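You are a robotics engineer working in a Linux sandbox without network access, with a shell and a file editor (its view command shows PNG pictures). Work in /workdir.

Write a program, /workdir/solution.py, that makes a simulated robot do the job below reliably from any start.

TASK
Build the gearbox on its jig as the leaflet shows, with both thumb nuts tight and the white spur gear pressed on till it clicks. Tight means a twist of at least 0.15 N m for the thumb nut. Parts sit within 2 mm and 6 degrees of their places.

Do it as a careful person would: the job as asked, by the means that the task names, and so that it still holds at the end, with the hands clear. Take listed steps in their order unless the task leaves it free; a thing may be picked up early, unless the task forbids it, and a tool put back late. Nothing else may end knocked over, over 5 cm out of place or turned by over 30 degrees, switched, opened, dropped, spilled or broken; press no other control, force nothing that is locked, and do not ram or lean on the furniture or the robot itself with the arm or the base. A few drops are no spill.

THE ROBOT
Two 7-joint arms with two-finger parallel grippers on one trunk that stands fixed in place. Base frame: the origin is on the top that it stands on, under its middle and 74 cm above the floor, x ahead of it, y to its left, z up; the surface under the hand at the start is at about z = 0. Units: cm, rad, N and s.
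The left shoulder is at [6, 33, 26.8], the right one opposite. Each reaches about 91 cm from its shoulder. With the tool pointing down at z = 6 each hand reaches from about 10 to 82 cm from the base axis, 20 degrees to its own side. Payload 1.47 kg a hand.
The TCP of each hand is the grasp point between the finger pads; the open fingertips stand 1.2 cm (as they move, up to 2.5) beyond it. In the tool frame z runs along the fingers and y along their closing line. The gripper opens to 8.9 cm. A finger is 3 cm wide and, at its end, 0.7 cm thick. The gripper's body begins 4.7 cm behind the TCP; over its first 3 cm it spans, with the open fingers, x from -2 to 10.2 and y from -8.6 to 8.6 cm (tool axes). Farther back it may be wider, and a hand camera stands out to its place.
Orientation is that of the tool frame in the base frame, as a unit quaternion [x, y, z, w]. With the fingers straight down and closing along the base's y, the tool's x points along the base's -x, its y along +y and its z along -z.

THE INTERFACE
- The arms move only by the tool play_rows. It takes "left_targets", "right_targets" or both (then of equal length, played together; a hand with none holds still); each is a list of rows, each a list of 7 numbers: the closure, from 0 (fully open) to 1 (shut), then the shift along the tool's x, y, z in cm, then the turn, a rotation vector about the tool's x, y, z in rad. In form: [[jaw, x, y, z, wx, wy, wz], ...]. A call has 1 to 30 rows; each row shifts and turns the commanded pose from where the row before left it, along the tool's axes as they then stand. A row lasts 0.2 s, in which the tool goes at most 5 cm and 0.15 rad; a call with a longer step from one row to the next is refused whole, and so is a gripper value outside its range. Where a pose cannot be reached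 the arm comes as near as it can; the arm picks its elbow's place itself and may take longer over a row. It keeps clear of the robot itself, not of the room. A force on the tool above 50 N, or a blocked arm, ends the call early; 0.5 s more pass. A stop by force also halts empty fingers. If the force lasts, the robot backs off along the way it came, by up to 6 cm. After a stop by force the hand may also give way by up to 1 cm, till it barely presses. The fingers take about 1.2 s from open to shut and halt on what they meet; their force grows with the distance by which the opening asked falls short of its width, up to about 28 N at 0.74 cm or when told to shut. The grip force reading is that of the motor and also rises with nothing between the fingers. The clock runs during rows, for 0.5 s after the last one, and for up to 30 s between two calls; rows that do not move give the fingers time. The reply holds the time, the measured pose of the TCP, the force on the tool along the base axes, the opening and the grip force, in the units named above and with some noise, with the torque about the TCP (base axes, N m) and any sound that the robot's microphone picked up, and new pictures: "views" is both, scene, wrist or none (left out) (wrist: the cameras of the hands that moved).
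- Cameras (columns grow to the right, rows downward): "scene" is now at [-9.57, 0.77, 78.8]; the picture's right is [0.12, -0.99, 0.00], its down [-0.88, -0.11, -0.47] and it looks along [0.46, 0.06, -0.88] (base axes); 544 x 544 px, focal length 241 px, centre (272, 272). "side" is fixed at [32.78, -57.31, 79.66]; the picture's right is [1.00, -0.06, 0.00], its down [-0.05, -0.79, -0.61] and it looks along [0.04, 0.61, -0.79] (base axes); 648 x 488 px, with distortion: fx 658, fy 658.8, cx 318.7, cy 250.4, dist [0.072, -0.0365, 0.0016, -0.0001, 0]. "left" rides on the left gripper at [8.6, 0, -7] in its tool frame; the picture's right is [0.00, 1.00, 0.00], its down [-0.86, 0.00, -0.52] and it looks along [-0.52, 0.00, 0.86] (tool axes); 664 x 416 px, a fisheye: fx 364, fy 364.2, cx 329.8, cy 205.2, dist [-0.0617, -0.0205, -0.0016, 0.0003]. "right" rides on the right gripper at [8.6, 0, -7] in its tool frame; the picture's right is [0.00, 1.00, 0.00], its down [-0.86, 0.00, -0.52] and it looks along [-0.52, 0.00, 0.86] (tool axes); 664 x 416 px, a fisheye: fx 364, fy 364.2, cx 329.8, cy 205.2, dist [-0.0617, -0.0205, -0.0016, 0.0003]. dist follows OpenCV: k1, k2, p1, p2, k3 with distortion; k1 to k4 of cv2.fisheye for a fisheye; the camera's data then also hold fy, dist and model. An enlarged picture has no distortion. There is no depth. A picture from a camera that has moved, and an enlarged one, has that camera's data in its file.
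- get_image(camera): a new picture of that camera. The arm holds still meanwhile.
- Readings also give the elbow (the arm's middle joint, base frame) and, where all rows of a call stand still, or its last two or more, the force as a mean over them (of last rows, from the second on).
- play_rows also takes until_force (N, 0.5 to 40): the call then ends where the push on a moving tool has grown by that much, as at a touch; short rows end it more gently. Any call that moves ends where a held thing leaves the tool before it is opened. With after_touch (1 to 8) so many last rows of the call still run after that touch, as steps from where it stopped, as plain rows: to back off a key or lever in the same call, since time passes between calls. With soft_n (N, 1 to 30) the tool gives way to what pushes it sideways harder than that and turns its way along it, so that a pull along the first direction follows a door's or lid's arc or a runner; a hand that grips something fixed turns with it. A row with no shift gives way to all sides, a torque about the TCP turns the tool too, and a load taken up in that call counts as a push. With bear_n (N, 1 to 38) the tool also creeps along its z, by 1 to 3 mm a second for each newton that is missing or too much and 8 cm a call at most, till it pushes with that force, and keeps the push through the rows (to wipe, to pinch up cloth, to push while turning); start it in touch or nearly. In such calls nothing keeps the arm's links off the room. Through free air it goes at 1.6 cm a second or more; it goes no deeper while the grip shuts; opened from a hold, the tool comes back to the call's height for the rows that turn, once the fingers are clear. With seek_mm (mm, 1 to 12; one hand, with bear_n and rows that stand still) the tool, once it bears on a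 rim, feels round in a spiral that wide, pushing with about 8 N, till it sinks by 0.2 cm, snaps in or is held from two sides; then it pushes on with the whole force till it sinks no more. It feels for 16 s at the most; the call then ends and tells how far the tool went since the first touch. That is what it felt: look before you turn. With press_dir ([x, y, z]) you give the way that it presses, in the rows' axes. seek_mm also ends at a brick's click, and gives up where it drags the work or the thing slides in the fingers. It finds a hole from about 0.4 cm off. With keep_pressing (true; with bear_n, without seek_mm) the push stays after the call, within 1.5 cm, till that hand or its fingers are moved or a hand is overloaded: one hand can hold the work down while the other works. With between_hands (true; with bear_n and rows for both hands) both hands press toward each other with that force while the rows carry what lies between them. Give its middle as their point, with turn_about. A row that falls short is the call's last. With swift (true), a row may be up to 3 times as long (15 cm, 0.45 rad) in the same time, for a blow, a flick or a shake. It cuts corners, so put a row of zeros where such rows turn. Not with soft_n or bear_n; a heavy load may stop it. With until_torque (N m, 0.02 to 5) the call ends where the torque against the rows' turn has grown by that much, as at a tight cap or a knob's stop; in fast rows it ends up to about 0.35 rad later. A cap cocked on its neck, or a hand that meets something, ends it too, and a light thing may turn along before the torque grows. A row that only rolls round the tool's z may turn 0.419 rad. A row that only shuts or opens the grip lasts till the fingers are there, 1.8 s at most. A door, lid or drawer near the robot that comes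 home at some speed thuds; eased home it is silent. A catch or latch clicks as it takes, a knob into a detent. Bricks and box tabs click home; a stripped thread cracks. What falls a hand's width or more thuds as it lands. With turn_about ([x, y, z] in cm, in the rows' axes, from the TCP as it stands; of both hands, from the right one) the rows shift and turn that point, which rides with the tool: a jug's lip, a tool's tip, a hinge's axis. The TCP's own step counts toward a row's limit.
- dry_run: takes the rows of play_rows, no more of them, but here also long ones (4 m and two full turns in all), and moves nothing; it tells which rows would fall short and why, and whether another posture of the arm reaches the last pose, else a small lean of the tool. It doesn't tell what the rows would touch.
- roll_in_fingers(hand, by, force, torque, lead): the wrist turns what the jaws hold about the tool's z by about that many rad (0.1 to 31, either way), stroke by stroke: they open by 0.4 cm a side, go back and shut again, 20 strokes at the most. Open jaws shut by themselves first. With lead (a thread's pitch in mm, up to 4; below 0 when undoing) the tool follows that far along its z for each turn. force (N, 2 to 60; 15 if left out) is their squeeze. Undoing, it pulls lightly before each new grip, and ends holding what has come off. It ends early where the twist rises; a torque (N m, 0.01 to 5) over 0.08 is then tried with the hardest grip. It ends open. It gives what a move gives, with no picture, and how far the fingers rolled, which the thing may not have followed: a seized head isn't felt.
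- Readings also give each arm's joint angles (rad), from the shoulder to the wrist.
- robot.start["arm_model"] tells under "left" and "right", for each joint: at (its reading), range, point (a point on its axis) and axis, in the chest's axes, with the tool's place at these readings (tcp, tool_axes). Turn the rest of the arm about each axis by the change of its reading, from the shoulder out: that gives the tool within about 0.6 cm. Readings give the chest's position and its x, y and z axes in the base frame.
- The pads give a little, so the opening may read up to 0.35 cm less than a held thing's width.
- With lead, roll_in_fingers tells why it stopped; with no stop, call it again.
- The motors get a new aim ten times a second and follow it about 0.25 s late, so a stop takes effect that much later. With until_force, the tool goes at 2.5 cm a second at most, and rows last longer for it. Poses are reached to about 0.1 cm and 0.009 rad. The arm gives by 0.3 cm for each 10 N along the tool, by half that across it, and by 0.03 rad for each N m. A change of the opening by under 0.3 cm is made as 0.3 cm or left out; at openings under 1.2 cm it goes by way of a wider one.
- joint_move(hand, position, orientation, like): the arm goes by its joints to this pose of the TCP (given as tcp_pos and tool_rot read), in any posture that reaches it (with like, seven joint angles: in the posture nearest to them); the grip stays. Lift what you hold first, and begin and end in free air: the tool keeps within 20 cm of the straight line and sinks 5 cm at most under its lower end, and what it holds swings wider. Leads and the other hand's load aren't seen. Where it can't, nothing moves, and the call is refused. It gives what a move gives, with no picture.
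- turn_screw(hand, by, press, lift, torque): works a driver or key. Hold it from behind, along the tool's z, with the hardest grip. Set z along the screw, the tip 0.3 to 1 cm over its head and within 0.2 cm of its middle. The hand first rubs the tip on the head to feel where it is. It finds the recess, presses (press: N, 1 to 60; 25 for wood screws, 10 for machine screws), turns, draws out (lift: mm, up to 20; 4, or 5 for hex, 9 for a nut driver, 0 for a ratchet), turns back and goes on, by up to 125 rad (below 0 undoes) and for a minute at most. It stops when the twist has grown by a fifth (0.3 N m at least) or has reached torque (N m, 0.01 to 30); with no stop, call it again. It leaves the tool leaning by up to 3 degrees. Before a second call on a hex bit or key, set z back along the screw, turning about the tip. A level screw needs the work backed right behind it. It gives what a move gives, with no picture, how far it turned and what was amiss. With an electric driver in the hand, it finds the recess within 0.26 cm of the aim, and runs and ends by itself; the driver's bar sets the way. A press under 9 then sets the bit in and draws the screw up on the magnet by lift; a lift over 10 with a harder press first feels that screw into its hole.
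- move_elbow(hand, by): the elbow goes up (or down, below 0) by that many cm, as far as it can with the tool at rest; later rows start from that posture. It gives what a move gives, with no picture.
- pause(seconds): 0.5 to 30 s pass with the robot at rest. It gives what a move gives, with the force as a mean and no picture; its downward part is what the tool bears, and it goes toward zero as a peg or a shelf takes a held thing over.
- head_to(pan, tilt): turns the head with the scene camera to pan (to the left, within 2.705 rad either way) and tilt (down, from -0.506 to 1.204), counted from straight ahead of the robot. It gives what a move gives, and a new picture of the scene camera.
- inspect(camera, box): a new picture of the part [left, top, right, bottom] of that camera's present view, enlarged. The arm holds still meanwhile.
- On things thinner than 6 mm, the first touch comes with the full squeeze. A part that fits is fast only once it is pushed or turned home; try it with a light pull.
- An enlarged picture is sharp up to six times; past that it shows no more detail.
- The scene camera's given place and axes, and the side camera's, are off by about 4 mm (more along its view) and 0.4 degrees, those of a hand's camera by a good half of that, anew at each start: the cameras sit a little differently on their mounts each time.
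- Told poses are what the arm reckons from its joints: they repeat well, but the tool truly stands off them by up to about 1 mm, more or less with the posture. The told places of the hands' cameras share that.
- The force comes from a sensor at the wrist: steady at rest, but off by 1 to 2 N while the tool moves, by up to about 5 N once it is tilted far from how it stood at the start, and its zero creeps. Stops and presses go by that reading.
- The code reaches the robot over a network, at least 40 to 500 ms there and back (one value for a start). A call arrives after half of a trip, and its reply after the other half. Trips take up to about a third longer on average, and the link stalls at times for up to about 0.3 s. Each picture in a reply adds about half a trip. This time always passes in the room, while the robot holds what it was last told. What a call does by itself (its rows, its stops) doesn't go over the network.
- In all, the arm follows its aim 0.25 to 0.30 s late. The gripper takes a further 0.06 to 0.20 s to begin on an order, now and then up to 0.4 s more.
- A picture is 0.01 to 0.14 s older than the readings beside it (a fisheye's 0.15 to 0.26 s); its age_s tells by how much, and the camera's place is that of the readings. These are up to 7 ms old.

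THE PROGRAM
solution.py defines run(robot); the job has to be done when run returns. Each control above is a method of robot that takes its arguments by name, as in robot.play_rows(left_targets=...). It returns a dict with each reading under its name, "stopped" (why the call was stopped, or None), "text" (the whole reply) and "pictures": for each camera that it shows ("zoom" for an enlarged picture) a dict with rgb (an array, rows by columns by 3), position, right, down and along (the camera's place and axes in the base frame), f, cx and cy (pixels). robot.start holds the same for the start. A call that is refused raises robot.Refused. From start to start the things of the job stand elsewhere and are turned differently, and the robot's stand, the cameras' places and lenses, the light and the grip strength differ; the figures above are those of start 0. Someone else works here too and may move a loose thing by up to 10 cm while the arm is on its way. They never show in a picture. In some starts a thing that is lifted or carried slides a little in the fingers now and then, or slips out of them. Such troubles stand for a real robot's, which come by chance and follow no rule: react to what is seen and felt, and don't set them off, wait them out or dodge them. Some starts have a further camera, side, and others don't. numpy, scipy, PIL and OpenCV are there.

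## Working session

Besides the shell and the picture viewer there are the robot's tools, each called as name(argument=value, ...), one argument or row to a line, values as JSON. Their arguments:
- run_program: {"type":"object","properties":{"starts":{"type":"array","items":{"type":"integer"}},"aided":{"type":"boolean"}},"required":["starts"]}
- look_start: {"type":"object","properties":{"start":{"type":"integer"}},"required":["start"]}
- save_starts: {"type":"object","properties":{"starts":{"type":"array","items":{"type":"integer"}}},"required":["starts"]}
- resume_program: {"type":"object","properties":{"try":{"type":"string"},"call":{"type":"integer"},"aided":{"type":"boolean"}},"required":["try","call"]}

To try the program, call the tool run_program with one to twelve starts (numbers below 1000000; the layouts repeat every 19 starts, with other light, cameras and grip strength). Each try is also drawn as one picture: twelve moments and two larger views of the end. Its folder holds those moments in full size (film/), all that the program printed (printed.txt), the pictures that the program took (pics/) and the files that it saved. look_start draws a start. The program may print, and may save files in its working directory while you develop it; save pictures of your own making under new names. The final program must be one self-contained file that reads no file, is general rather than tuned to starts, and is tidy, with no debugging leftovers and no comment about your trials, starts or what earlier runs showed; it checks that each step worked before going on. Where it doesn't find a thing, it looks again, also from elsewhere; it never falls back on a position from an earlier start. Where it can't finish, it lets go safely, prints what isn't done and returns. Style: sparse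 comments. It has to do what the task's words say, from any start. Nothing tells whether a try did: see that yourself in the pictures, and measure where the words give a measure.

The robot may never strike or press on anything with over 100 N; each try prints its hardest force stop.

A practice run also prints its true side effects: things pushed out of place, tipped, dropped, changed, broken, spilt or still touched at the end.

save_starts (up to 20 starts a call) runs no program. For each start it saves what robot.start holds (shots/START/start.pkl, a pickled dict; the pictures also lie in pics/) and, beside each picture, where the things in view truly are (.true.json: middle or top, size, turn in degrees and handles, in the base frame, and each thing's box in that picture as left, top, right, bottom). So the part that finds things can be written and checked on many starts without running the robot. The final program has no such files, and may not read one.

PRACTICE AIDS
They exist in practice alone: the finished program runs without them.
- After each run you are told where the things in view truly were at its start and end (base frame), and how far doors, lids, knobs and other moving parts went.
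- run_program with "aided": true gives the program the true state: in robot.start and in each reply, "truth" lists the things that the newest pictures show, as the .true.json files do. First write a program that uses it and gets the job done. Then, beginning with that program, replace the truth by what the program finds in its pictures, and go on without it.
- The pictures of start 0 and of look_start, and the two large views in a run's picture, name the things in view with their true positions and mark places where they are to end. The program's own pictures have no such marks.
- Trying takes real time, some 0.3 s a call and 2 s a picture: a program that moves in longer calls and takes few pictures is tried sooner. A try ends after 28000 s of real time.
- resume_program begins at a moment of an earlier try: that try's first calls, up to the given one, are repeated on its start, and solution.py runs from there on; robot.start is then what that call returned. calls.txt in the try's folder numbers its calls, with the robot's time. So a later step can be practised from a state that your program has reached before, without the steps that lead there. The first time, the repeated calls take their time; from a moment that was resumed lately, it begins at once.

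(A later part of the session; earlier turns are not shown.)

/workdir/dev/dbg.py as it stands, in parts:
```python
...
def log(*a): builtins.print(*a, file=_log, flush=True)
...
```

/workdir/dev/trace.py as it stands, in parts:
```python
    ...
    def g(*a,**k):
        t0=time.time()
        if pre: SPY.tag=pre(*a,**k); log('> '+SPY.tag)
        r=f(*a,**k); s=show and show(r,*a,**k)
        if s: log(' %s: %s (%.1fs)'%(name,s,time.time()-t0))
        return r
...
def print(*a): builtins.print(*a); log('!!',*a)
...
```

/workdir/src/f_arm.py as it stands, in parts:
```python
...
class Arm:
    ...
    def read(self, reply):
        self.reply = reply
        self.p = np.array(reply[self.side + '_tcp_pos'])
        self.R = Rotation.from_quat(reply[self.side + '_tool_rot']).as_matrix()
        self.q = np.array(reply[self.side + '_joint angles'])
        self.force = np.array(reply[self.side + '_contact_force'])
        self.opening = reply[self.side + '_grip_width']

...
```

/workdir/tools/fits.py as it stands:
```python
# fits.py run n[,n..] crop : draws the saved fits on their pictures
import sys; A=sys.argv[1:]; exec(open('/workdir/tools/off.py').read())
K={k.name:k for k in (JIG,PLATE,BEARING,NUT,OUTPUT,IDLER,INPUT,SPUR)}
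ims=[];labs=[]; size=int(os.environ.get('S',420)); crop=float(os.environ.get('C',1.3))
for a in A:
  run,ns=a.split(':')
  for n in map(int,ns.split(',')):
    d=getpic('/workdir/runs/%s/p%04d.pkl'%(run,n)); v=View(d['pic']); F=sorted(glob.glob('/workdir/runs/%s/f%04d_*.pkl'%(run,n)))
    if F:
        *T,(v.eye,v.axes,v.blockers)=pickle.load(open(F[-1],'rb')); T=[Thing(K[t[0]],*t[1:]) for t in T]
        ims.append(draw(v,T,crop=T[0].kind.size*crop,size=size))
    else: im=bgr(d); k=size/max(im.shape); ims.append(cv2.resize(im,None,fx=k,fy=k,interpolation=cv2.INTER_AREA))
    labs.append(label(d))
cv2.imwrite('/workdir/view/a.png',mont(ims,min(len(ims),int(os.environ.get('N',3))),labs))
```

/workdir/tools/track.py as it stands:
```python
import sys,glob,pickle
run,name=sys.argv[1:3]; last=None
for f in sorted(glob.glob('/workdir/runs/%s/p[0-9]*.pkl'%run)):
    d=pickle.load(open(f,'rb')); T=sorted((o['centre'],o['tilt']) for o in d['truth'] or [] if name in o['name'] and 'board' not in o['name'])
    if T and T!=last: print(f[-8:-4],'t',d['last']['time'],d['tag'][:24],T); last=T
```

```bash
cd /workdir && grep -n "MOUNT\|!!" runs/021_start13/log.txt | head -12; W=190 tools/lg 021_start13 | grep -v "^ \[[0-9]*\] t[0-9]* \(jm\|[lr] \)" | awk '/MOUNT idler/{f=1} f' | head -75
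```

```text
35:> MOUNT lower output bearing
80:> MOUNT lower idler bearing
124:> MOUNT lower input bearing
167:> MOUNT output gear
204:> MOUNT idler gear
245:> MOUNT input gear
304:!! input gear: the input gear is not where it was
307:> MOUNT input gear
346:!! input gear: the input gear is not where it was
349:> MOUNT input gear
388:!! input gear: the input gear is not where it was
391:> MOUNT input gear
> MOUNT idler gear
> take idler[22.45 -9.15 1.92] t37 s0.89
 plan_grasp: right 1.67 hold 0 open 2.2 direct 1 pitch 0.20 tilt 0.46
 plan_grasp: left 1.91 hold 0 open 2.2 direct 1 pitch 0.20 tilt 0.44
 pic128 locate: idler[22.41 -9.18 1.83] t38 s0.72 TRUE d[0.01 0.02 0.03] t38
 plan_grasp: right 1.69 hold 0 open 2.2 direct 1 pitch 0.20 tilt 0.48
 plan_grasp: left 1.92 hold 0 open 2.2 direct 1 pitch 0.20 tilt 0.46
 pic131 sharpen: idler[22.41 -9.2 1.77] t38 s0.83 TRUE d[0.01 0. -0.03] t38
> close [20.59 -9.08 4.73]
> insert idler gear
 pic136 check_hold: in tool [0.68 -0.01 5.5] axis [-0.2 -0. -0.98] s0.77 TRUE d[-0.03 0.01 -0.06] t38
 pic139 check_hold: in tool [0.68 -0.01 5.5] axis [-0.2 -0. -0.98] s0.73 TRUE d[-0.09 0.08 -0.1] t0
 assembly: d [-0.01 0. -0.01] yaw -0.0015
 line_up: goal [29.9 -3.94 8.02]
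 [142] t305 pause r [29.95 -3.61 8.58] f [0.3 -0.4 -0.3] w 0.76 {seconds: 0.6}
 mesh: felt [-0.03 0. -0.03]
 insert: True
> in_place idler gear
 pic147 assembly: d [0.01 -0.01 -0.01] yaw -0.0023
 height_on_seat: -0.10 idler[29.41 -3.92 4.49] t0 s0.82 TRUE d[-0.09 0.08 -0.11] t0
 mount: DONE
> MOUNT input gear
> survey
 pic152 pic153 pic154 pic155 pic156 pic157 pic158 pic159 pic160 pic161 absorb: gear [27,-24,0.6:1.32 42,-39,0.6:1.04] beari[27,18,0.6:1.40 27,-27,0.6:1.02] top p[43,-1,0.4:1.47] idler[] outpu[] spur [35,-18,1.6:0.93 43,-40,2.4:0.70] beari[32,21,1.6:1.32 22,21,
 survey: err [-0.1 0.39 -0.]
> take input[42.37 -0.25 3.05] t36 s0.67
 plan_grasp: right 1.78 hold 0 open 2.2 direct 1 pitch 0.00 tilt 0.62
 plan_grasp: left 1.85 hold 0 open 2.2 direct 1 pitch 0.40 tilt 0.23
 pic164 locate: input[42.75 -0.32 2.07] t35 s0.68 TRUE d[-0.15 -0.02 -0.23] t36
> take top p[43.38 -1.37 0.45] t0 s1.47
 plan_grasp: right 0.80 hold 0 open 5.8 direct 0 pitch 0.00 tilt 0.00
 pic166 locate: top p[43.38 -1.35 0.49] t0 s0.86 TRUE d[-0.02 0.05 -0.01] t0
 plan_grasp: right 0.84 hold 0 open 5.8 direct 0 pitch 0.00 tilt 0.00
 pic169 sharpen: top p[43.36 -1.37 0.47] t0 s0.95 TRUE d[-0.04 0.03 -0.03] t0
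> close [43.5 -3.17 2.63]
> put_down
 pic174 check_hold: in tool [1.81 0. 2.68] axis [-0. 0. -1.] s0.83 TRUE d[-0.03 0.08 -0.01] t0
 [177] t394 pause r [42.74 -11.92 2.68] f [0.4 -0.2 -0.2] w 4.39 {seconds: 0.6}
> take input[42.75 -0.32 2.07] t35 s2.00
 plan_grasp: right 1.20 hold 0 open 2.2 direct 1 pitch 0.20 tilt 0.42
 plan_grasp: left 1.84 hold 0 open 2.2 direct 1 pitch 0.40 tilt 0.22
 pic182 locate: input[41.47 -0.98 3.44] t53 s0.24 TRUE d[-2.13 9.52 0.84] t0
> glance [42.75 -0.32 2.07]
 pic184 absorb: gear [27,-24,0.6:1.32 42,-39,0.6:1.04] beari[27,18,0.6:1.40 27,-27,0.6:1.02] top p[44,-10,0.4:2.00] idler[] outpu[] spur [35,-18,1.6:0.93 43,-40,2.4:0.70] beari[32,21,1.6:1.32 22,21
!! input gear: the input gear is not where it was
> recover
> MOUNT input gear
> take input[43.48 -9.54 3.5] t0 s0.86
 plan_grasp: right 0.68 hold 0 open 2.2 direct 1 pitch 0.00 tilt 0.00
 pic187 locate: input[43.61 -10.51 2.55] t0 s0.75 TRUE d[0.01 -0.01 -0.05] t0
> take top p[43.65 -10.36 0.45] t0 s2.00
 plan_grasp: right 0.51 hold 0 open 5.8 direct 0 pitch 0.00 tilt 0.00
 pic189 locate: top p[43.64 -10.33 0.48] t1 s0.96 TRUE d[-0.06 0.07 -0.02] t0
 plan_grasp: right 0.84 hold 0 open 5.8 direct 0 pitch 0.00 tilt 0.00
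 pic192 sharpen: top p[43.63 -10.36 0.47] t0 s0.98 TRUE d[-0.07 0.04 -0.03] t0
> close [43.63 -10.36 2.63]
> put_down
 pic197 check_hold: in tool [-0.03 0. 2.67] axis [0. -0.01 -1.] s0.84 TRUE d[0.01 0.04 -0.06] t0
 [200] t460 pause r [43.54 -2.38 2.68] f [0.3 -0.1 -0.2] w 4.39 {seconds: 0.6}
> take input[43.61 -10.51 2.55] t0 s2.00
 plan_grasp: right 0.57 hold 0 open 2.2 direct 1 pitch 0.00 tilt 0.00
 pic205 locate: input[43.37 -10.77 1.37] t75 s0.19 TRUE d[-0.23 -8.27 -1.23] t0
> glance [43.61 -10.51 2.55]
 pic207 absorb: gear [27,-24,0.6:1.32 42,-39,0.6:1.04] beari[27,18,0.6:1.40 27,-27,0.6:1.02] top p[44,-2,0.5:2.00] idler[] outpu[] spur [35,-19,1.6:1.11 43,-40,2.4:0.70] beari[32,21,1.6:1.32 22,21,
!! input gear: the input gear is not where it was
> recover
> MOUNT input gear
> take input[43.72 -2.2 3.5] t0 s0.79
 plan_grasp: right 0.59 hold 0 open 2.2 direct 1 pitch 0.00 tilt 0.00
 pic210 locate: input[43.57 -2.5 2.53] t0 s0.75 TRUE d[-0.03 -0. -0.07] t0
> take top p[43.52 -2.4 0.46] t0 s2.00
 plan_grasp: right 0.51 hold 0 open 5.8 direct 0 pitch 0.00 tilt 0.00
 pic212 locate: top p[43.53 -2.4 0.47] t1 s0.96 TRUE d[-0.07 0.1 -0.03] t0
 plan_grasp: right 0.85 hold 0 open 5.8 direct 0 pitch 0.00 tilt 0.00
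 pic215 sharpen: top p[43.53 -2.36 0.51] t0 s0.97 TRUE d[-0.07 0.14 0.01] t0
```

```bash
cd /workdir && grep -n "MOUNT\|!!" runs/021_start3/log.txt | sed -n '1,4p;10,40p'; W=170 tools/lg 021_start3 32 62; echo ....; W=170 tools/lg 021_start3 | awk '/MOUNT upper output/{f=1} f' | grep -v " jm " | head -90
```

```text
33:> MOUNT lower output bearing
56:!! lower output bearing: the grasp of the bearing failed
59:> MOUNT lower output bearing
103:> MOUNT lower idler bearing
318:!! top plate: the top plate is not where it was
321:> MOUNT top plate
358:> MOUNT upper output bearing
383:!! upper output bearing: the grasp of the bearing failed
386:> MOUNT upper output bearing
410:!! upper output bearing: the grasp of the bearing failed
413:> MOUNT upper output bearing
436:!! upper output bearing: the grasp of the bearing failed
439:> MOUNT upper output bearing
482:!! upper output bearing: the grasp of the bearing failed
485:> MOUNT upper output bearing
533:> MOUNT upper idler bearing
579:> MOUNT upper input bearing
633:!! upper input bearing: the bearing had to be set down
647:> MOUNT upper input bearing
691:> MOUNT right thumb nut
742:> MOUNT left thumb nut
794:> MOUNT spur gear
823:!! spur gear: the right arm refuses a posture
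859:!! spur gear: the right arm refuses a posture
893:!! spur gear: the right arm refuses a posture
939:> MOUNT spur gear
975:!! spur gear: the spur gear had to be set down
978:> MOUNT spur gear
 survey: err [0. -0.06 0.]
> MOUNT lower output bearing
> take beari[16.13 17.88 1.63] t4 s1.33
 plan_grasp: right 1.54 hold 0 open 3.6 direct 1 pitch 0.00 tilt 0.08
 plan_grasp: left 2.54 hold 0 open 3.6 direct 1 pitch 0.00 tilt 0.08
 [28] t62 jm r [40.76 -5.91 46.99]
 [29] t64 jm r [17.48 17.89 10.83]
 pic30 locate: beari[16. 17.88 1.68] t1 s0.84 TRUE d[-0.2 -0.02 -0.02] t0
 plan_grasp: right 0.61 hold 0 open 3.6 direct 1 pitch 0.00 tilt 0.00
 [31] t66 r [17.51 17.85 10.84] f [-0.2 -0.3 0.] w 3.57 
 [32] t68 jm r [16.01 17.88 9.47]
 pic33 sharpen: beari[16.17 17.95 1.69] t1 s0.82 TRUE d[-0.03 0.05 -0.01] t0
> close [16.17 17.95 4.21]
 [34] t74 r [16.14 17.95 4.13] f [-0.5 -0.4 0.] w 3.57 {uf4.5}
 [35] t76 r [16.14 18.04 4.45] f [-0.4 -0.2 3.9] w 0.0 
 [36] t77 r [16.15 17.94 4.23] f [-0.5 -0.2 -0.5] w 3.6 
 [37] t79 r [16.17 17.92 6.71] f [-0.6 -0.3 -0.1] w 3.6 
 [38] t79 r [16.03 17.8 9.45] f [-0.6 -0.1 -0.3] w 3.6 
> glance [16.17 17.95 1.69]
 [39] t81 jm r [22.52 19.66 19.41]
 pic40 absorb: gear [16,-19,0.6:1.47 32,-38,0.6:1.20] beari[20,22,0.6:1.47 18,-20,0.6:1.11] top p[33,-0,0.4:1.48] idler[25,-3,2.1:0.98] outpu[14,-5,2.1:0.80 22,-24,3.6:0.26] sp
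!! lower output bearing: the grasp of the bearing failed
> recover
 [41] t93 r [22.54 19.67 19.42] f [-0.3 -0.3 -0.6] w 3.6 
> MOUNT lower output bearing
> take beari[16.7 17.61 1.63] t28 s1.24
 plan_grasp: right 0.86 hold 0 open 3.6 direct 1 pitch 0.00 tilt 0.49
 [42] t95 jm r [17.87 18.29 10.82]
....
> MOUNT upper output bearing
> take beari[14.77 22.43 1.68] t7 s1.26
 plan_grasp: right 1.41 hold 0 open 3.6 direct 1 pitch 0.00 tilt 0.12
 plan_grasp: left 2.58 hold 0 open 3.6 direct 1 pitch 0.20 tilt 0.31
 pic208 locate: beari[14.8 22.31 1.7] t0 s0.85 TRUE d[-0. -0.09 -0.] t0
 plan_grasp: right 3.44 hold 0 open 3.6 direct 0 pitch 0.20 tilt 0.20
 plan_grasp: left 3.40 hold 0 open 3.6 direct 1 pitch 0.00 tilt 0.00
 [209] t404 r [18. 16.82 9.29] f [-0.6 -0.2 -0.4] w 3.6 
 pic211 sharpen: beari[14.77 22.37 1.63] t1 s0.84 TRUE d[-0.03 -0.03 -0.07] t0
> close [15.22 22.25 4.1]
 [212] t412 r [15.26 22.22 4.2] f [-0.7 -0.5 -0.4] w 3.6 {uf4.5}
 [213] t414 r [15.25 22.19 4.15] f [-0.5 -0.2 -0.5] w 0.0 stopped in row 1 (right hand): the held thing left the tool; the commanded pose is now the measured one
 [214] t415 r [15.26 22.21 4.18] f [-0.4 -0.1 0.1] w 3.6 
 [215] t416 r [15.63 22.11 6.6] f [-1.1 -0.3 -0.8] w 3.6 
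 [216] t418 r [15.74 22.04 9.64] f [-0.9 -0.4 -0.3] w 3.6 
> glance [14.77 22.37 1.63]
 pic220 absorb: gear [16,-19,0.6:1.47 32,-38,0.6:1.20] beari[19,19,0.6:1.47 18,-20,0.6:1.11] top p[] idler[] outpu[] spur [12,32,1.7:0.70 12,-16,2.5:0.70] beari[22,24,1.8:1.31 1
!! upper output bearing: the grasp of the bearing failed
> recover
 [221] t426 r [21.11 20.65 19.36] f [-0.8 -0.3 -0.4] w 3.6 
> MOUNT upper output bearing
> take beari[13.88 19.62 1.59] t32 s1.20
 plan_grasp: right 2.22 hold 0 open 2.9 direct 1 pitch 0.00 tilt 0.57
 plan_grasp: left 3.00 hold 0 open 3.6 direct 1 pitch 0.20 tilt 0.76
 pic223 locate: beari[14.02 19.67 1.73] t36 s0.83 TRUE d[0.12 0.07 0.03] t36
 plan_grasp: right 2.70 hold 0 open 2.9 direct 1 pitch 0.00 tilt 0.63
 plan_grasp: left 3.38 hold 0 open 3.6 direct 1 pitch 0.20 tilt 0.79
 [224] t435 r [19.06 19.6 13.17] f [-1. -0.3 -0.4] w 2.87 
 pic226 sharpen: beari[13.76 19.64 1.49] t34 s0.77 TRUE d[-0.14 0.04 -0.21] t36
> close [14.81 20.13 3.86]
 [227] t444 r [14.96 20.35 4.27] f [-1.2 -0.3 0.] w 2.87 {uf4.5} STOP26
 [228] t445 r [15.58 21.29 5.91] f [-0.3 0.3 -0.6] w 2.87 
 [229] t446 r [15.87 21.49 10.34] f [-0.8 -0.1 -0.6] w 2.87 
> glance [13.76 19.64 1.49]
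 pic234 absorb: gear [16,-19,0.6:1.47 32,-38,0.6:1.20] beari[19,20,0.6:1.46 18,-20,0.6:1.11] top p[] idler[] outpu[] spur [12,32,1.7:0.70 12,-16,2.5:0.70] beari[14,20,1.5:2.00 2
!! upper output bearing: the grasp of the bearing failed
> recover
 [235] t455 r [18.43 14.99 19.16] f [-0.7 -0.4 -0.3] w 2.87 
> MOUNT upper output bearing
> take beari[13.76 19.64 1.49] t34 s2.00
 plan_grasp: right 3.45 hold 0 open 2.9 direct 1 pitch 0.20 tilt 0.76
 plan_grasp: left 3.52 hold 0 open 3.6 direct 1 pitch 0.20 tilt 0.76
 pic237 locate: beari[13.96 19.61 1.71] t36 s0.82 TRUE d[0.06 0.01 0.01] t36
 plan_grasp: right 3.69 hold 0 open 2.9 direct 1 pitch 0.20 tilt 0.76
 plan_grasp: left 3.48 hold 0 open 3.6 direct 1 pitch 0.20 tilt 0.79
 pic239 sharpen: beari[13.93 19.61 1.7] t36 s0.85 TRUE d[0.03 0.01 -0.] t36
> close [14.48 20.91 3.93]
 [240] t472 r [14.5 21.02 4.2] f [-0.3 -0.5 0.6] w 2.87 {uf4.5} STOP27
 [241] t473 r [15.83 22.14 5.66] f [-0.7 0.2 -0.6] w 2.87 
 [242] t474 r [15.86 22.15 10.21] f [-1. 0.1 -0.8] w 2.87 
> glance [13.93 19.61 1.7]
 pic247 absorb: gear [16,-19,0.6:1.47 32,-38,0.6:1.20] beari[19,19,0.6:1.47 18,-20,0.6:1.11] top p[] idler[] outpu[] spur [12,-16,2.5:0.70 2,-31,1.9:0.70] beari[14,20,1.7:2.00 1
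!! upper output bearing: the grasp of the bearing failed
> recover
 [248] t484 r [20.24 21.27 19.39] f [-0.5 -0.3 -0.5] w 2.87 
> MOUNT upper output bearing
> take beari[13.93 19.61 1.7] t36 s2.00
 plan_grasp: right 4.74 hold 0 open 2.9 direct 1 pitch 0.20 tilt 0.62
 plan_grasp: left 4.14 hold 0 open 2.9 direct 1 pitch 0.20 tilt 0.81
 pic261 use: left [19.55 0.97 0.] [0.2 0.08 0.07] mount [-0.01 0.05 -0.27 0.61 0.12 -0.03][0.2 0.33 0.27 0.28]
 pic264 locate: beari[13.84 19.42 1.66] t36 s0.85 TRUE d[0.04 -0.08 -0.04] t36
 plan_grasp: left 5.02 hold 0 open 3.6 direct 1 pitch 0.20 tilt 0.80
 plan_grasp: right 5.83 hold 0 open 2.9 direct 1 pitch 0.00 tilt 0.62
 [265] t520 l [15.2 19.27 10.9] f [0. 0.1 0.2] w 3.6 
 pic270 sharpen: beari[13.76 19.5 1.48] t35 s0.72 TRUE d[-0.04 0. -0.22] t36
> close [14.32 20.64 3.8]
 [271] t533 l [15.44 22.08 7.62] f [0.5 -0.2 0.1] w 3.6 {uf4.5} left hand out of reach, approached as far as the arm can: row 17 (row 17: the arm would meet the robots bo
 [272] t535 l [15.44 22.05 7.53] f [0.5 -0.3 0.1] w 3.6 {uf4.5}
 [273] t536 l [15.44 22.05 7.53] f [0.6 -0.3 0.2] w 3.6 left hand out of reach, approached as far as the arm can: row 1 (row 1: the arm would meet the robots body; s
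 [274] t537 l [15.53 22.02 15.23] f [0.7 -0.1 0.3] w 3.6 
> glance [13.76 19.5 1.48]
 pic279 absorb: gear [16,-19,0.6:1.47 32,-38,0.6:1.20] beari[19,19,0.6:1.45 18,-20,0.6:1.11] top p[] idler[] outpu[] spur [9,27,2.4:0.74 23,19,2.0:0.72] beari[18,21,1.6:1.31 22,
!! upper output bearing: the grasp of the bearing failed
> recover
 [280] t550 l [10.44 13.83 19.23] f [0.2 0.1 0.2] w 3.6 
> MOUNT upper output bearing
> take beari[17.66 21.31 1.55] t0 s1.31
 plan_grasp: left 2.34 hold 0 open 3.6 direct 1 pitch 0.20 tilt 0.20
 plan_grasp: right 1.52 hold 0 open 3.6 direct 1 pitch 0.00 tilt 0.00
 pic284 locate: beari[17.93 21.42 1.73] t1 s0.82 TRUE d[0.03 0.02 0.03] t0
 plan_grasp: right 0.61 hold 0 open 3.6 direct 1 pitch 0.00 tilt 0.00
 [285] t564 r [18.94 21.63 10.75] f [-0.2 -0.1 -0.6] w 3.6 
 pic287 sharpen: beari[17.91 21.45 1.67] t1 s0.84 TRUE d[0.01 0.05 -0.03] t0
> close [17.91 21.45 4.19]
 [288] t572 r [17.9 21.41 4.16] f [-0.3 0.1 0.2] w 3.6 {uf4.5}
 [289] t573 r [17.9 21.42 4.17] f [-0.6 0.3 0.2] w 2.2 
 [290] t576 r [17.93 21.44 7.21] f [-0.5 0.5 -0.4] w 2.2 {uf12}
 [291] t576 r [17.91 21.36 9.93] f [-0.5 0.4 -0.3] w 2.2 
> insert bearing
 pic292 check_hold: in tool [0.01 0.01 2.82] axis [0.02 0.01 -1.] s0.75 TRUE d[0.03 0.07 0.06] t0
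```

```bash
cd /workdir && S=400 C=4 python3 tools/fits.py 021_start3:30,33,40,208,211,220; python3 tools/track.py 021_start3 board | head -20; sed -n 1,62p src/a_head.py | tail -50; grep -n "def fingertip" -B3 -A28 src/*.py | cut -d- -f3- | head -60
```

```text
def unit(v):
    return v / np.maximum(np.linalg.norm(v, axis=-1, keepdims=True), 1e-9)


def norm(v):
    return np.linalg.norm(v, axis=-1)


def dot(a, b):
    return (a * b).sum(-1)


def wrap(a, period=2 * PI):
    return (a + period / 2) % period - period / 2


def rot(v):
    v = np.asarray(v, float)
    return Rotation.from_rotvec(v.reshape(-1, 3)).as_matrix().reshape(v.shape + (3,))


def rotvec(R):
    return Rotation.from_matrix(R).as_rotvec()


def heading(a):
    return np.stack([np.cos(a), np.sin(a), 0 * a], -1)


def frame(z, x):
    """Axes with the given z, and x as near the given one as can be."""
    z, x = np.broadcast_arrays(unit(z), x)
    y = unit(np.cross(z, x))
    return np.stack([np.cross(y, z), y, z], -1)


def facing(a):
    """Tool pointing down, with its camera side toward the azimuth a."""
    return frame(-Z, heading(a))


def tilt_of(axis):
    return float(np.arccos(np.clip(axis[2], -1, 1)))


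def chain(a, b, n, r):
    """Balls (x, y, z, radius) in a row."""
    return np.c_[np.linspace(a, b, n), np.full(n, r)]
    return np.vstack(balls)


src/b_kin.py:31:def fingertip(opening):
    """How far the fingertips stand beyond the TCP."""
    return float(np.sqrt(5.5 ** 2 - (opening / 2 - 0.9) ** 2) - 2.98)


class Kinematics:
    def __init__(self, model, chest):
        self.limits = np.array(model['range'])
        self.point, self.axis = np.array(model['point']) + chest, unit(np.array(model['axis']))
        self.tcp = np.array(model['tcp']) + chest
        self.tool = Rotation.from_matrix(np.array(model['tool_axes']).T).as_matrix()
        R, t = self.links(-np.array(model['at']))
        self.point = np.einsum('kij,kj->ki', R[:7], self.point) + t[:7]
        self.axis = np.einsum('kij,kj->ki', R[:7], self.axis)
        self.tcp, self.tool = R[7] @ self.tcp + t[7], R[7] @ self.tool
        self.shoulder = self.point[1]
        self.owner = np.concatenate([[k] * len(b) for k, b in LINKS])
        self.balls = np.vstack([b for _, b in LINKS]) * [1, np.sign(self.shoulder[1]), 1, 1] + np.r_[self.shoulder, 0]

    def links(self, q):
        """Rotation and shift of each link, for any array of postures."""
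        turns = rot(self.axis * q[..., None])
        R, t = [np.broadcast_to(np.eye(3), q.shape[:-1] + (3, 3))], [np.zeros(q.shape[:-1] + (3,))]
        for k in range(7):
            R.append(R[k] @ turns[..., k, :, :])
            t.append(t[k] + (R[k] - R[k + 1]) @ self.point[k])
        return np.stack(R, -3), np.stack(t, -2)

    def pose(self, q):
```

View /workdir/view/a.png

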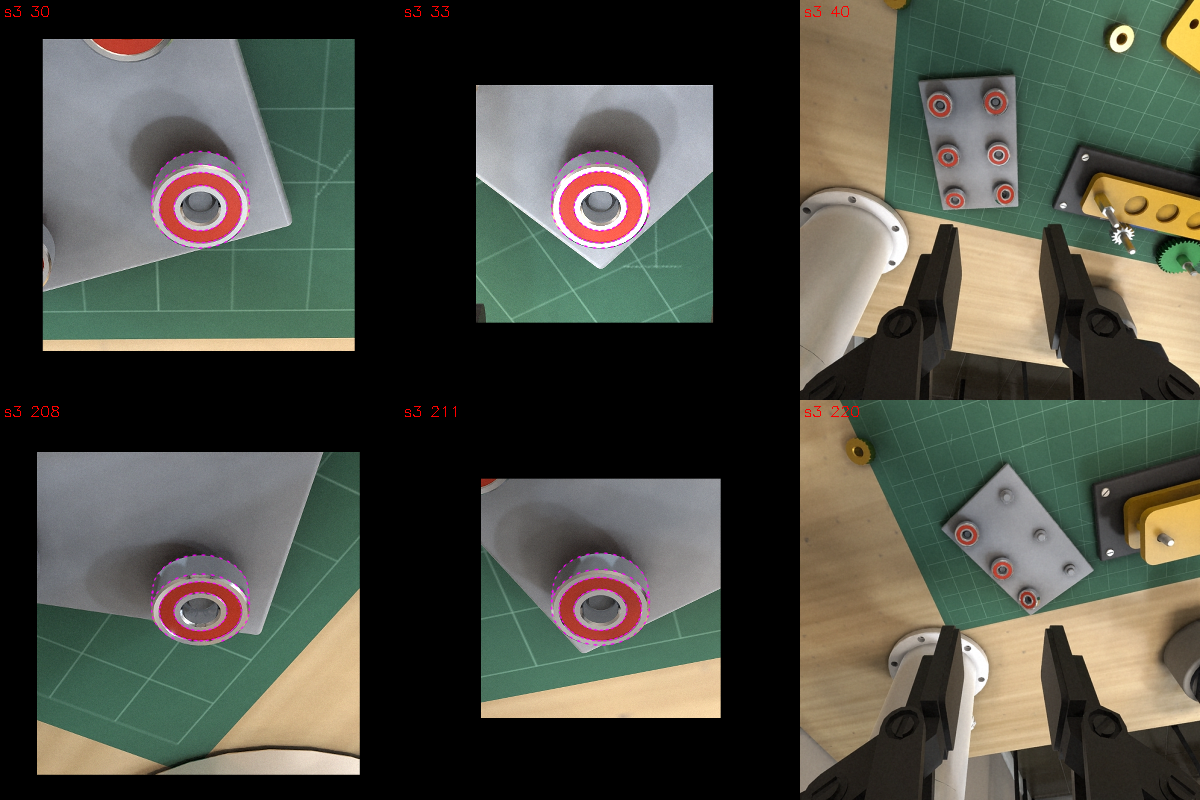

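```bash
cd /workdir && sed -n 30,40p runs/021_start3/calls.txt | cut -c1-200; ls runs/021_start3; grep -n "BOARD\b" src/d_parts.py | head; grep -n "^BOARD" -A4 src/d_parts.py; grep -n "^BEARING" -A4 src/d_parts.py; sed -n 1,30p src/b_kin.py
cp solution.py /tmp/sol_dev.py
cat > solution.py <<'EOF'
import numpy as np, cv2
def run(robot):
    n=0
    def pic():
        nonlocal n
        r=robot.inspect(camera='right',box=[230,130,430,300]); cv2.imwrite('z%d.png'%n,r['pictures']['zoom']['rgb'][...,::-1]); n+=1
    pic()
    for w in (3.0,2.6,2.3,1.9,1.5,0):
        r=robot.play_rows(right_targets=[[1-w/8.88,0,0,0,0,0,0]])
        print(w,r['right_grip_width'],r['right_tcp_pos'],r['right_contact_force'],r['right_finger_force'],r['stopped']); pic()
EOF
```

```text
30 63.6 s inspect
31 66.5 s play_rows
32 68.5 s joint_move
33 68.5 s inspect
34 74.4 s play_rows
35 76.0 s play_rows
36 77.4 s play_rows
37 78.6 s play_rows
38 79.4 s play_rows
39 81.1 s joint_move
40 81.2 s inspect
calls.txt
f0030_0.pkl
f0033_1.pkl
f0043_2.pkl
f0046_3.pkl
f0051_4.pkl
f0056_5.pkl
f0069_6.pkl
f0072_7.pkl
f0077_8.pkl
f0081_9.pkl
f0094_10.pkl
f0097_11.pkl
f0102_12.pkl
f0106_13.pkl
f0120_14.pkl
f0123_15.pkl
f0128_16.pkl
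f0131_17.pkl
f0140_18.pkl
f0143_19.pkl
f0148_20.pkl
f0151_21.pkl
f0162_22.pkl
f0165_23.pkl
f0170_24.pkl
f0173_25.pkl
f0183_26.pkl
f0188_27.pkl
f0191_28.pkl
f0196_29.pkl
f0199_30.pkl
f0208_31.pkl
f0211_32.pkl
f0223_33.pkl
f0226_34.pkl
f0237_35.pkl
f0239_36.pkl
f0264_37.pkl
f0270_38.pkl
f0284_39.pkl
f0287_40.pkl
f0292_41.pkl
f0298_42.pkl
f0311_43.pkl
f0314_44.pkl
f0319_45.pkl
f0325_46.pkl
f0351_47.pkl
f0354_48.pkl
f0358_49.pkl
f0363_50.pkl
f0364_51.pkl
f0376_52.pkl
f0378_53.pkl
f0381_54.pkl
f0386_55.pkl
f0390_56.pkl
f0403_57.pkl
f0406_58.pkl
f0411_59.pkl
f0417_60.pkl
f0434_61.pkl
f0437_62.pkl
f0442_63.pkl
f0448_64.pkl
f0468_65.pkl
f0473_66.pkl
f0478_67.pkl
f0480_68.pkl
f0483_69.pkl
f0485_70.pkl
f0488_71.pkl
f0490_72.pkl
f0492_73.pkl
f0494_74.pkl
f0496_75.pkl
f0498_76.pkl
f0500_77.pkl
f0503_78.pkl
f0507_79.pkl
f0517_80.pkl
f0524_81.pkl
f0527_82.pkl
f0532_83.pkl
f0533_84.pkl
f0543_85.pkl
f0546_86.pkl
f0551_87.pkl
f0555_88.pkl
film
film.png
log.txt
p0004.pkl
p0007.pkl
p0009.pkl
p0011.pkl
p0013.pkl
p0018.pkl
p0019.pkl
p0020.pkl
p0021.pkl
p0022.pkl
p0023.pkl
p0024.pkl
p0025.pkl
p0026.pkl
p0027.pkl
p0030.pkl
p0033.pkl
p0040.pkl
p0043.pkl
p0046.pkl
p0051.pkl
p0056.pkl
p0067.pkl
p0069.pkl
p0072.pkl
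p0077.pkl
p0081.pkl
p0092.pkl
p0094.pkl
p0097.pkl
p0102.pkl
p0106.pkl
p0117.pkl
p0120.pkl
p0123.pkl
p0128.pkl
p0131.pkl
p0138.pkl
p0140.pkl
p0143.pkl
p0148.pkl
p0151.pkl
p0160.pkl
p0162.pkl
p0165.pkl
p0170.pkl
p0173.pkl
p0181.pkl
p0183.pkl
p0185.pkl
p0188.pkl
p0191.pkl
p0196.pkl
p0199.pkl
p0206.pkl
p0208.pkl
p0211.pkl
p0220.pkl
p0223.pkl
p0226.pkl
p0234.pkl
p0237.pkl
p0239.pkl
p0247.pkl
p0255.pkl
p0257.pkl
p0259.pkl
p0261.pkl
p0264.pkl
p0270.pkl
p0279.pkl
p0284.pkl
p0287.pkl
p0292.pkl
p0298.pkl
p0309.pkl
p0311.pkl
p0314.pkl
p0319.pkl
p0325.pkl
p0336.pkl
p0339.pkl
p0340.pkl
p0341.pkl
p0342.pkl
p0343.pkl
p0344.pkl
p0345.pkl
p0346.pkl
p0347.pkl
p0348.pkl
p0351.pkl
p0354.pkl
p0358.pkl
p0363.pkl
p0364.pkl
p0374.pkl
p0376.pkl
p0378.pkl
p0381.pkl
p0386.pkl
p0390.pkl
p0401.pkl
p0403.pkl
p0406.pkl
p0411.pkl
p0417.pkl
p0425.pkl
p0432.pkl
p0434.pkl
p0437.pkl
p0442.pkl
p0448.pkl
p0456.pkl
p0463.pkl
p0468.pkl
p0473.pkl
p0478.pkl
p0480.pkl
p0483.pkl
p0485.pkl
p0488.pkl
p0490.pkl
p0492.pkl
p0494.pkl
p0496.pkl
p0498.pkl
p0500.pkl
p0503.pkl
p0507.pkl
p0515.pkl
p0517.pkl
p0524.pkl
p0527.pkl
p0532.pkl
p0533.pkl
p0543.pkl
p0546.pkl
p0551.pkl
p0555.pkl
p0564.pkl
pics
printed.txt
solution.py
149:BOARD = Kind('bearing board', [block([0, 0, 0.25], [4.2, 6.7, 0.25])] + [drum(0.75, 0, 1.25, x, y) for x in (-2.4, 2.4) for y in (-4.8, 0, 4.8)],
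149:BOARD = Kind('bearing board', [block([0, 0, 0.25], [4.2, 6.7, 0.25])] + [drum(0.75, 0, 1.25, x, y) for x in (-2.4, 2.4) for y in (-4.8, 0, 4.8)],
150-             [rectangle(4.2, 6.7, 0.5)], [patch(GREY, [0], np.linspace(-6, 6, 7), 0.5), patch(GREY, (-3.3, 3.3), (-2.4, 2.4), 0.5)],
151-             turnings(90, 5), [patch(GREY, (-5.2, 5.2), (-4, 0, 4), 0), patch(GREY, (-2, 2), (-7.7, 7.7), 0)], grain=0.35)
152-SLOPE = rot(0.48 * Y)
153-LEAFLET = Kind('leaflet', [block(SLOPE @ [0.3, 0, 14.85], [14.85, 21, 0.3], 0, SLOPE @ rot(PI / 2 * Y)), block([15.5, 0, 11], [4, 21, 11])],
127:BEARING = Kind('bearing', [drum(1.1, 0, 0.7)],
128-               [ring(r, z, pitch=0.13) for r in (0.59, 0.91) for z in (0, 0.7)] + [ring(1.09, z, weight=0.5) for z in (0.05, 0.65)],
129-               [dots(RED, 0.75, z, n=14) for z in (0, 0.7)], leanings(0, 25, 50, 90), smooth=[0], grain=0.1)
130-NUT = Kind('thumb nut', [drum(0.98, 0, 1.2)],
131-           [ring(r, z, pitch=0.13) for r in (0.425, 0.94) for z in (0, 1.2)] + [ring(0.33, z, weight=0.5) for z in (0.02, 1.18)],


# ---------------------------------------------------------------- the arm's geometry

# Balls round the left arm's links, from its shoulder, with all joints at zero. The right arm mirrors it.
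LINKS = [
    (0, np.r_[[[0, 0, -26.8, 6.5], [-7.5, 0, -24, 2.5]], chain([0, 0, -22], [0, 0, -10], 4, 5.1)]),
    (1, chain([0, 0, -5], [0, 0.5, 0], 2, 6.2)),
    (2, np.r_[chain([0, -7, 0], [0, -7, 11], 3, 5.8), chain([0, -3.5, 13], [0, 0, 15], 2, 5.8)]),
    (3, chain([0, 0, 20], [5.25, -0.5, 29.3], 3, 5.8)),
    (4, np.r_[chain([5.25, 6.5, 29.3], [-2.5, 6.5, 41], 3, 5.4), chain([-2.5, 2.5, 43], [-2.5, 0, 46], 2, 5.2)]),
    (5, np.r_[chain([-2.5, 0, 50], [-2.5, 4, 57], 3, 4.8), chain([-2.5, 5, 63.6], [-2.5, -0.5, 63.6], 2, 5.0)]),
    (6, chain([-10.1, 0, 62], [-10.1, 0, 71], 3, 4.8)),
]


def hand_balls(opening):
    """Balls that enclose the gripper and its camera, in the tool frame."""
    face, tip = opening / 2, fingertip(opening)
    balls = [chain([0, -2.2, -11], [0, 2.2, -11], 2, 4.0), chain([0, -3, -7.2], [0, 3, -7.2], 3, 2.9),
             chain([4.5, 0, -12], [9.2, 0, -8], 3, 2.3), chain([-4.3, 0, -11.5], [-4.3, 0, -8.6], 2, 2.3)]
    for s in (-1, 1):
        for back, out, r, n in [(0.4, 0.35, 0.42, 4), (1.2, 0.4, 0.5, 4), (2.1, 0.45, 0.58, 3), (3.1, 0.6, 0.7, 3),
                                (4.4, 1.2, 1.2, 2), (6.1, 2.4, 1.5, 2)]:
            edge = max(1.55 - r, 0.4)
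            balls.append(chain([-edge, s * (face + out), tip - back], [edge, s * (face + out), tip - back], n, r))
        balls.append([[0, s * (face + 6.2) / 2, -6.4, 2.0]])
    return np.vstack(balls)
```

resume_program(
  try="021_start3",
  call=34,
)

```text
start 3: the program ran to its end; ended at 83 s after 13 calls; force stops 0; side effects: gb bearing3 is still touched; picture: runs/022_start3/film.png
truly, at the start (base frame, cm): gearbox bearing middle [14.7, 22.4, 1.7], turned -72.0 degrees; gearbox bearing middle [19.3, 23.9, 1.7], turned -72.0 degrees; gearbox bearing middle [23.8, 25.3, 1.7], turned -72.0 degrees; gearbox bearing middle [16.2, 17.9, 1.7], turned -72.0 degrees; gearbox bearing middle [20.7, 19.3, 1.7], turned -72.0 degrees; gearbox bearing middle [25.3, 20.8, 1.7], turned -72.0 degrees; output gear middle [13.6, -5.3, 2.1], turned -23.0 degrees; idler gear middle [24.6, -3.3, 2.1], turned -161.0 degrees; input gear middle [16.1, 4.5, 3.4], turned 6.0 degrees; top plate middle [33.3, -0.1, 0.5], turned -103.0 degrees; thumb nut middle [30.9, 30.0, 0.6], turned 0.0 degrees; thumb nut middle [32.6, 12.4, 0.6], turned -8.0 degrees; spur gear middle [12.0, -16.5, 2.0], turned 85.0 degrees; gearbox leaflet middle [51.7, -0.3, 13.3], turned -87.0 degrees; bearing board middle [20.0, 21.6, 0.8], turned -72.0 degrees; gear block middle [15.8, -19.2, 0.6], turned -106.0 degrees
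truly, at the end (base frame, cm): gearbox bearing middle [14.8, 22.4, 1.6], turned -72.0 degrees; gearbox bearing middle [19.3, 23.9, 1.7], turned -72.0 degrees; gearbox bearing middle [23.9, 25.3, 1.7], turned -72.0 degrees; gearbox bearing middle [16.6, 17.6, 1.8], turned -86.0 degrees; gearbox bearing middle [20.8, 19.3, 1.6], turned -72.0 degrees; gearbox bearing middle [25.4, 20.8, 1.7], turned -72.0 degrees; output gear middle [13.6, -5.3, 2.1], turned -23.0 degrees; idler gear middle [24.6, -3.3, 2.1], turned -161.0 degrees; input gear middle [16.1, 4.5, 3.4], turned 6.0 degrees; top plate middle [33.3, -0.1, 0.5], turned -103.0 degrees; thumb nut middle [30.9, 30.0, 0.6], turned 0.0 degrees; thumb nut middle [32.6, 12.4, 0.6], turned -8.0 degrees; spur gear middle [12.0, -16.5, 2.0], turned 85.0 degrees; bearing board middle [20.1, 21.6, 0.8], turned -72.0 degrees; gear block middle [15.8, -19.2, 0.6], turned -106.0 degrees; gearbox leaflet middle [51.7, -0.3, 13.3], turned -87.0 degrees
3.0 2.97 [16.13, 17.95, 4.16] [-0.7, -0.4, 0.2] 0.1 None
2.6 2.55 [16.13, 17.97, 4.26] [-0.3, -0.1, 0.0] 0.1 None
2.3 2.27 [16.13, 17.97, 4.26] [-0.3, -0.2, 0.0] 0.1 None
1.9 1.93 [16.14, 18.02, 4.44] [-1.0, -0.3, 2.8] 1.2 None
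1.5 1.36 [16.13, 18.07, 4.5] [-0.4, -0.5, 1.0] 1.0 stopped in row 1 (right hand): the held thing left the tool; the commanded pose is now the measured one
0 0.0 [16.07, 18.29, 4.91] [-1.3, 0.7, 6.3] 21.7 None
```

```bash
cd /workdir && cat > /tmp/m.py <<'EOF'
import cv2,glob,sys,numpy as np
F=sorted(glob.glob(sys.argv[1])); S=int(sys.argv[2]) if len(sys.argv)>2 else 400
I=[cv2.imread(f) for f in F]; I=[cv2.resize(i,(S,S*I[0].shape[0]//I[0].shape[1]),interpolation=cv2.INTER_AREA) for i in I]
while len(I)%3: I.append(I[0]*0)
cv2.imwrite('/workdir/view/a.png',np.vstack([np.hstack(I[k:k+3]) for k in range(0,len(I),3)]))
EOF
cp /tmp/m.py tools/m.py; python3 tools/m.py 'runs/022_start3/z[0-5].png' 420
```

```text
(no output)
```

View /workdir/view/a.png

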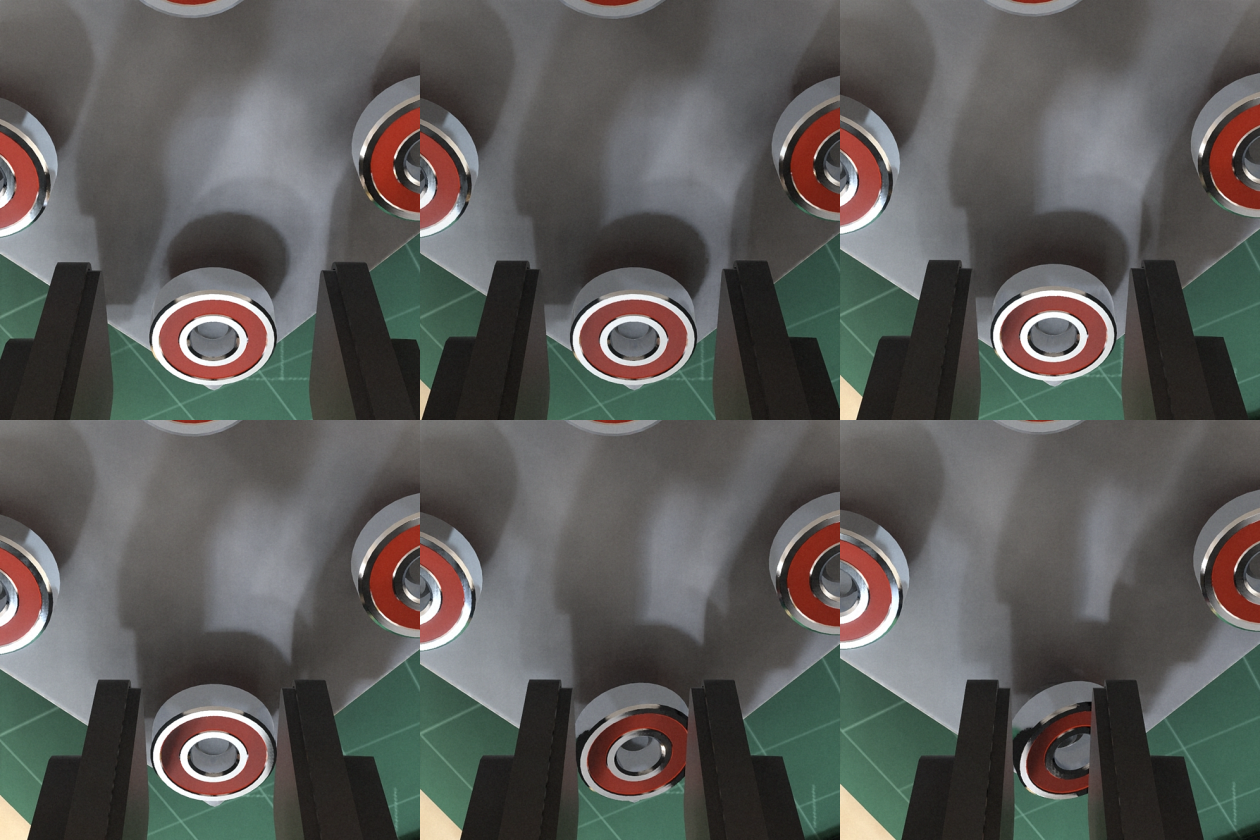

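```bash
cd /workdir && cp /tmp/sol_dev.py solution.py; cat > tools/bins.py <<'EOF'
import sys,glob,re,numpy as np
for f in sorted(sum([glob.glob('/workdir/runs/%s/log.txt'%p) for p in sys.argv[1:]],[])):
    L=open(f).read().split('\n'); out=[]
    for i,l in enumerate(L):
        if l.startswith('> insert bearing'):
            s=''
            for m in L[i+1:]:
                if 'goal' in m: g=np.array(re.findall(r'-?[\d.]+',m.split('goal')[1])[:3],float); s+='|'
                z=re.search(r'play_ [lr] \[([^]]*)\]',m)
                if z and s and ("'until_force': 3.5" in m or "'bear_n': 4" in m): s+=('j' if 'bear' in m else '')+'%.2f '%(float(z.group(1).split()[2])-g[2])
                if "'bear_n': 14" in m: s+='P'
                if 'insert: False' in m: s+='F'; break
                if 'height_on_seat' in m or 'in_place:' in m: break
            out.append(s)
    print(f.split('/')[3],'  '.join(out))
EOF
python3 tools/bins.py '017*' '021*'; W=170 tools/lg 021_start3 579 646 | grep -v " jm "
```

```text
017_start0 |0.16   |0.28   |0.41 j0.42 |0.37   |0.32   |0.23   
017_start1 |0.40 j0.33   |0.34   F  |0.38   |0.39   |0.36   |0.37 
017_start12 |0.38   |0.39   |0.15   |0.33   |0.32   |0.16 
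017_start3 |0.30   |0.39   |0.29 
021_start0 |0.15   |0.28   |0.35   |0.36   |0.18   |0.18 
021_start1 |0.44 j0.22   |0.44 j0.42 |0.44 j0.44 |0.47 j0.42 |F  |0.22     |0.22   |0.23   |0.16     |0.21 
021_start13 |0.23   |0.40 j0.25   |0.29 
021_start3 |0.32   |0.28   |0.35   |0.28   |0.34   F  |0.37 
> MOUNT upper input bearing
> survey
 pic339 pic340 pic341 pic342 pic343 pic344 pic345 pic346 pic347 pic348 absorb: gear [16,-19,0.6:1.46 32,-38,0.6:1.20] beari[19,19,0.6:1.47 18,-20,0.6:1.10] top p[] idler[] outpu[] spur [12,-16,2.2:0.78 26,-37,2.5:0.71] beari[14,20,1.4:1.12]
 survey: err [0. -0.06 0.]
> take beari[13.89 19.6 1.41] t35 s1.12
 plan_grasp: right 5.37 hold 0 open 2.9 direct 0 pitch 0.40 tilt 0.27
 plan_grasp: left 4.89 hold 0 open 3.6 direct 1 pitch 0.20 tilt 0.77
 pic351 locate: beari[13.87 19.53 1.77] t36 s0.84 TRUE d[0.07 0.03 0.07] t36
 plan_grasp: right 3.15 hold 0 open 3.6 direct 1 pitch 0.20 tilt 0.44
 plan_grasp: left 4.67 hold 0 open 3.6 direct 1 pitch 0.20 tilt 0.44
 [352] t674 r [18.38 17.01 12.95] f [-0.8 -0.1 -0.3] w 3.57 
 pic354 sharpen: beari[13.74 19.62 1.66] t37 s0.87 TRUE d[-0.06 0.12 -0.04] t36
 plan_grasp: right 4.51 hold 0 open 3.6 direct 0 pitch 0.60 tilt 0.19
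 plan_grasp: left 5.01 hold 0 open 3.6 direct 1 pitch 0.20 tilt 0.80
 pic358 sharpen: beari[13.81 19.6 1.68] t33 s0.84 TRUE d[0.01 0.1 -0.02] t36
> close [14.36 20.26 4.18]
 [359] t691 r [14.41 20.19 4.17] f [-0.5 0.2 -0.4] w 3.57 {uf4.5}
 [360] t693 r [14.37 20.2 4.18] f [0. 0.3 0.] w 2.2 
 [361] t696 r [14.37 20.24 7.15] f [-0.7 0. -0.4] w 2.2 {uf12}
 [362] t697 r [14.39 20.27 10.28] f [-0.2 0.4 -0.5] w 2.2 
> insert bearing
 pic363 check_hold: in tool [-1.11 0.02 2.72] axis [0.63 0.02 -0.78] s0.80 TRUE d[0.07 0.09 0.02] t36
 insert: False
> put_down
 pic364 check_hold: in tool [-1.12 0.02 2.72] axis [0.63 0.03 -0.77] s0.81 TRUE d[0.07 0.09 0.02] t36
 [366] t706 r [33.63 20.58 3.09] f [-0.6 0. -0.1] w 2.2 {uf3} STOP26
 [367] t707 pause r [33.63 20.58 3.09] f [-0.6 -0.1 -0.1] w 2.2 {seconds: 0.6}
 [368] t709 r [33.63 20.58 3.08] f [-0.6 -0.1 -0.4] w 3.15 
 [369] t710 r [33.91 19.27 5.17] f [-0.8 0.1 -0.6] w 3.15 
 [370] t711 r [33.86 19.35 9.8] f [-0.6 -0.2 -0.4] w 3.15 
!! upper input bearing: the bearing had to be set down
> recover
 [371] t712 r [33.88 19.36 9.78] f [-0.7 -0.2 -0.4] w 3.15 
> make_good
> in_place bearing
 pic374 assembly: d [0.02 0.08 0.01] yaw -0.0007
 height_on_seat: inf beari[19.49 4.99 6.68] t17 s0.18 TRUE d[-0.01 0.39 3.88] t0
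 pic376 locate: beari[19.45 1.29 6.35] t1 s0.89 TRUE d[-0.05 0.19 0.15] t0
 make_good: False
```

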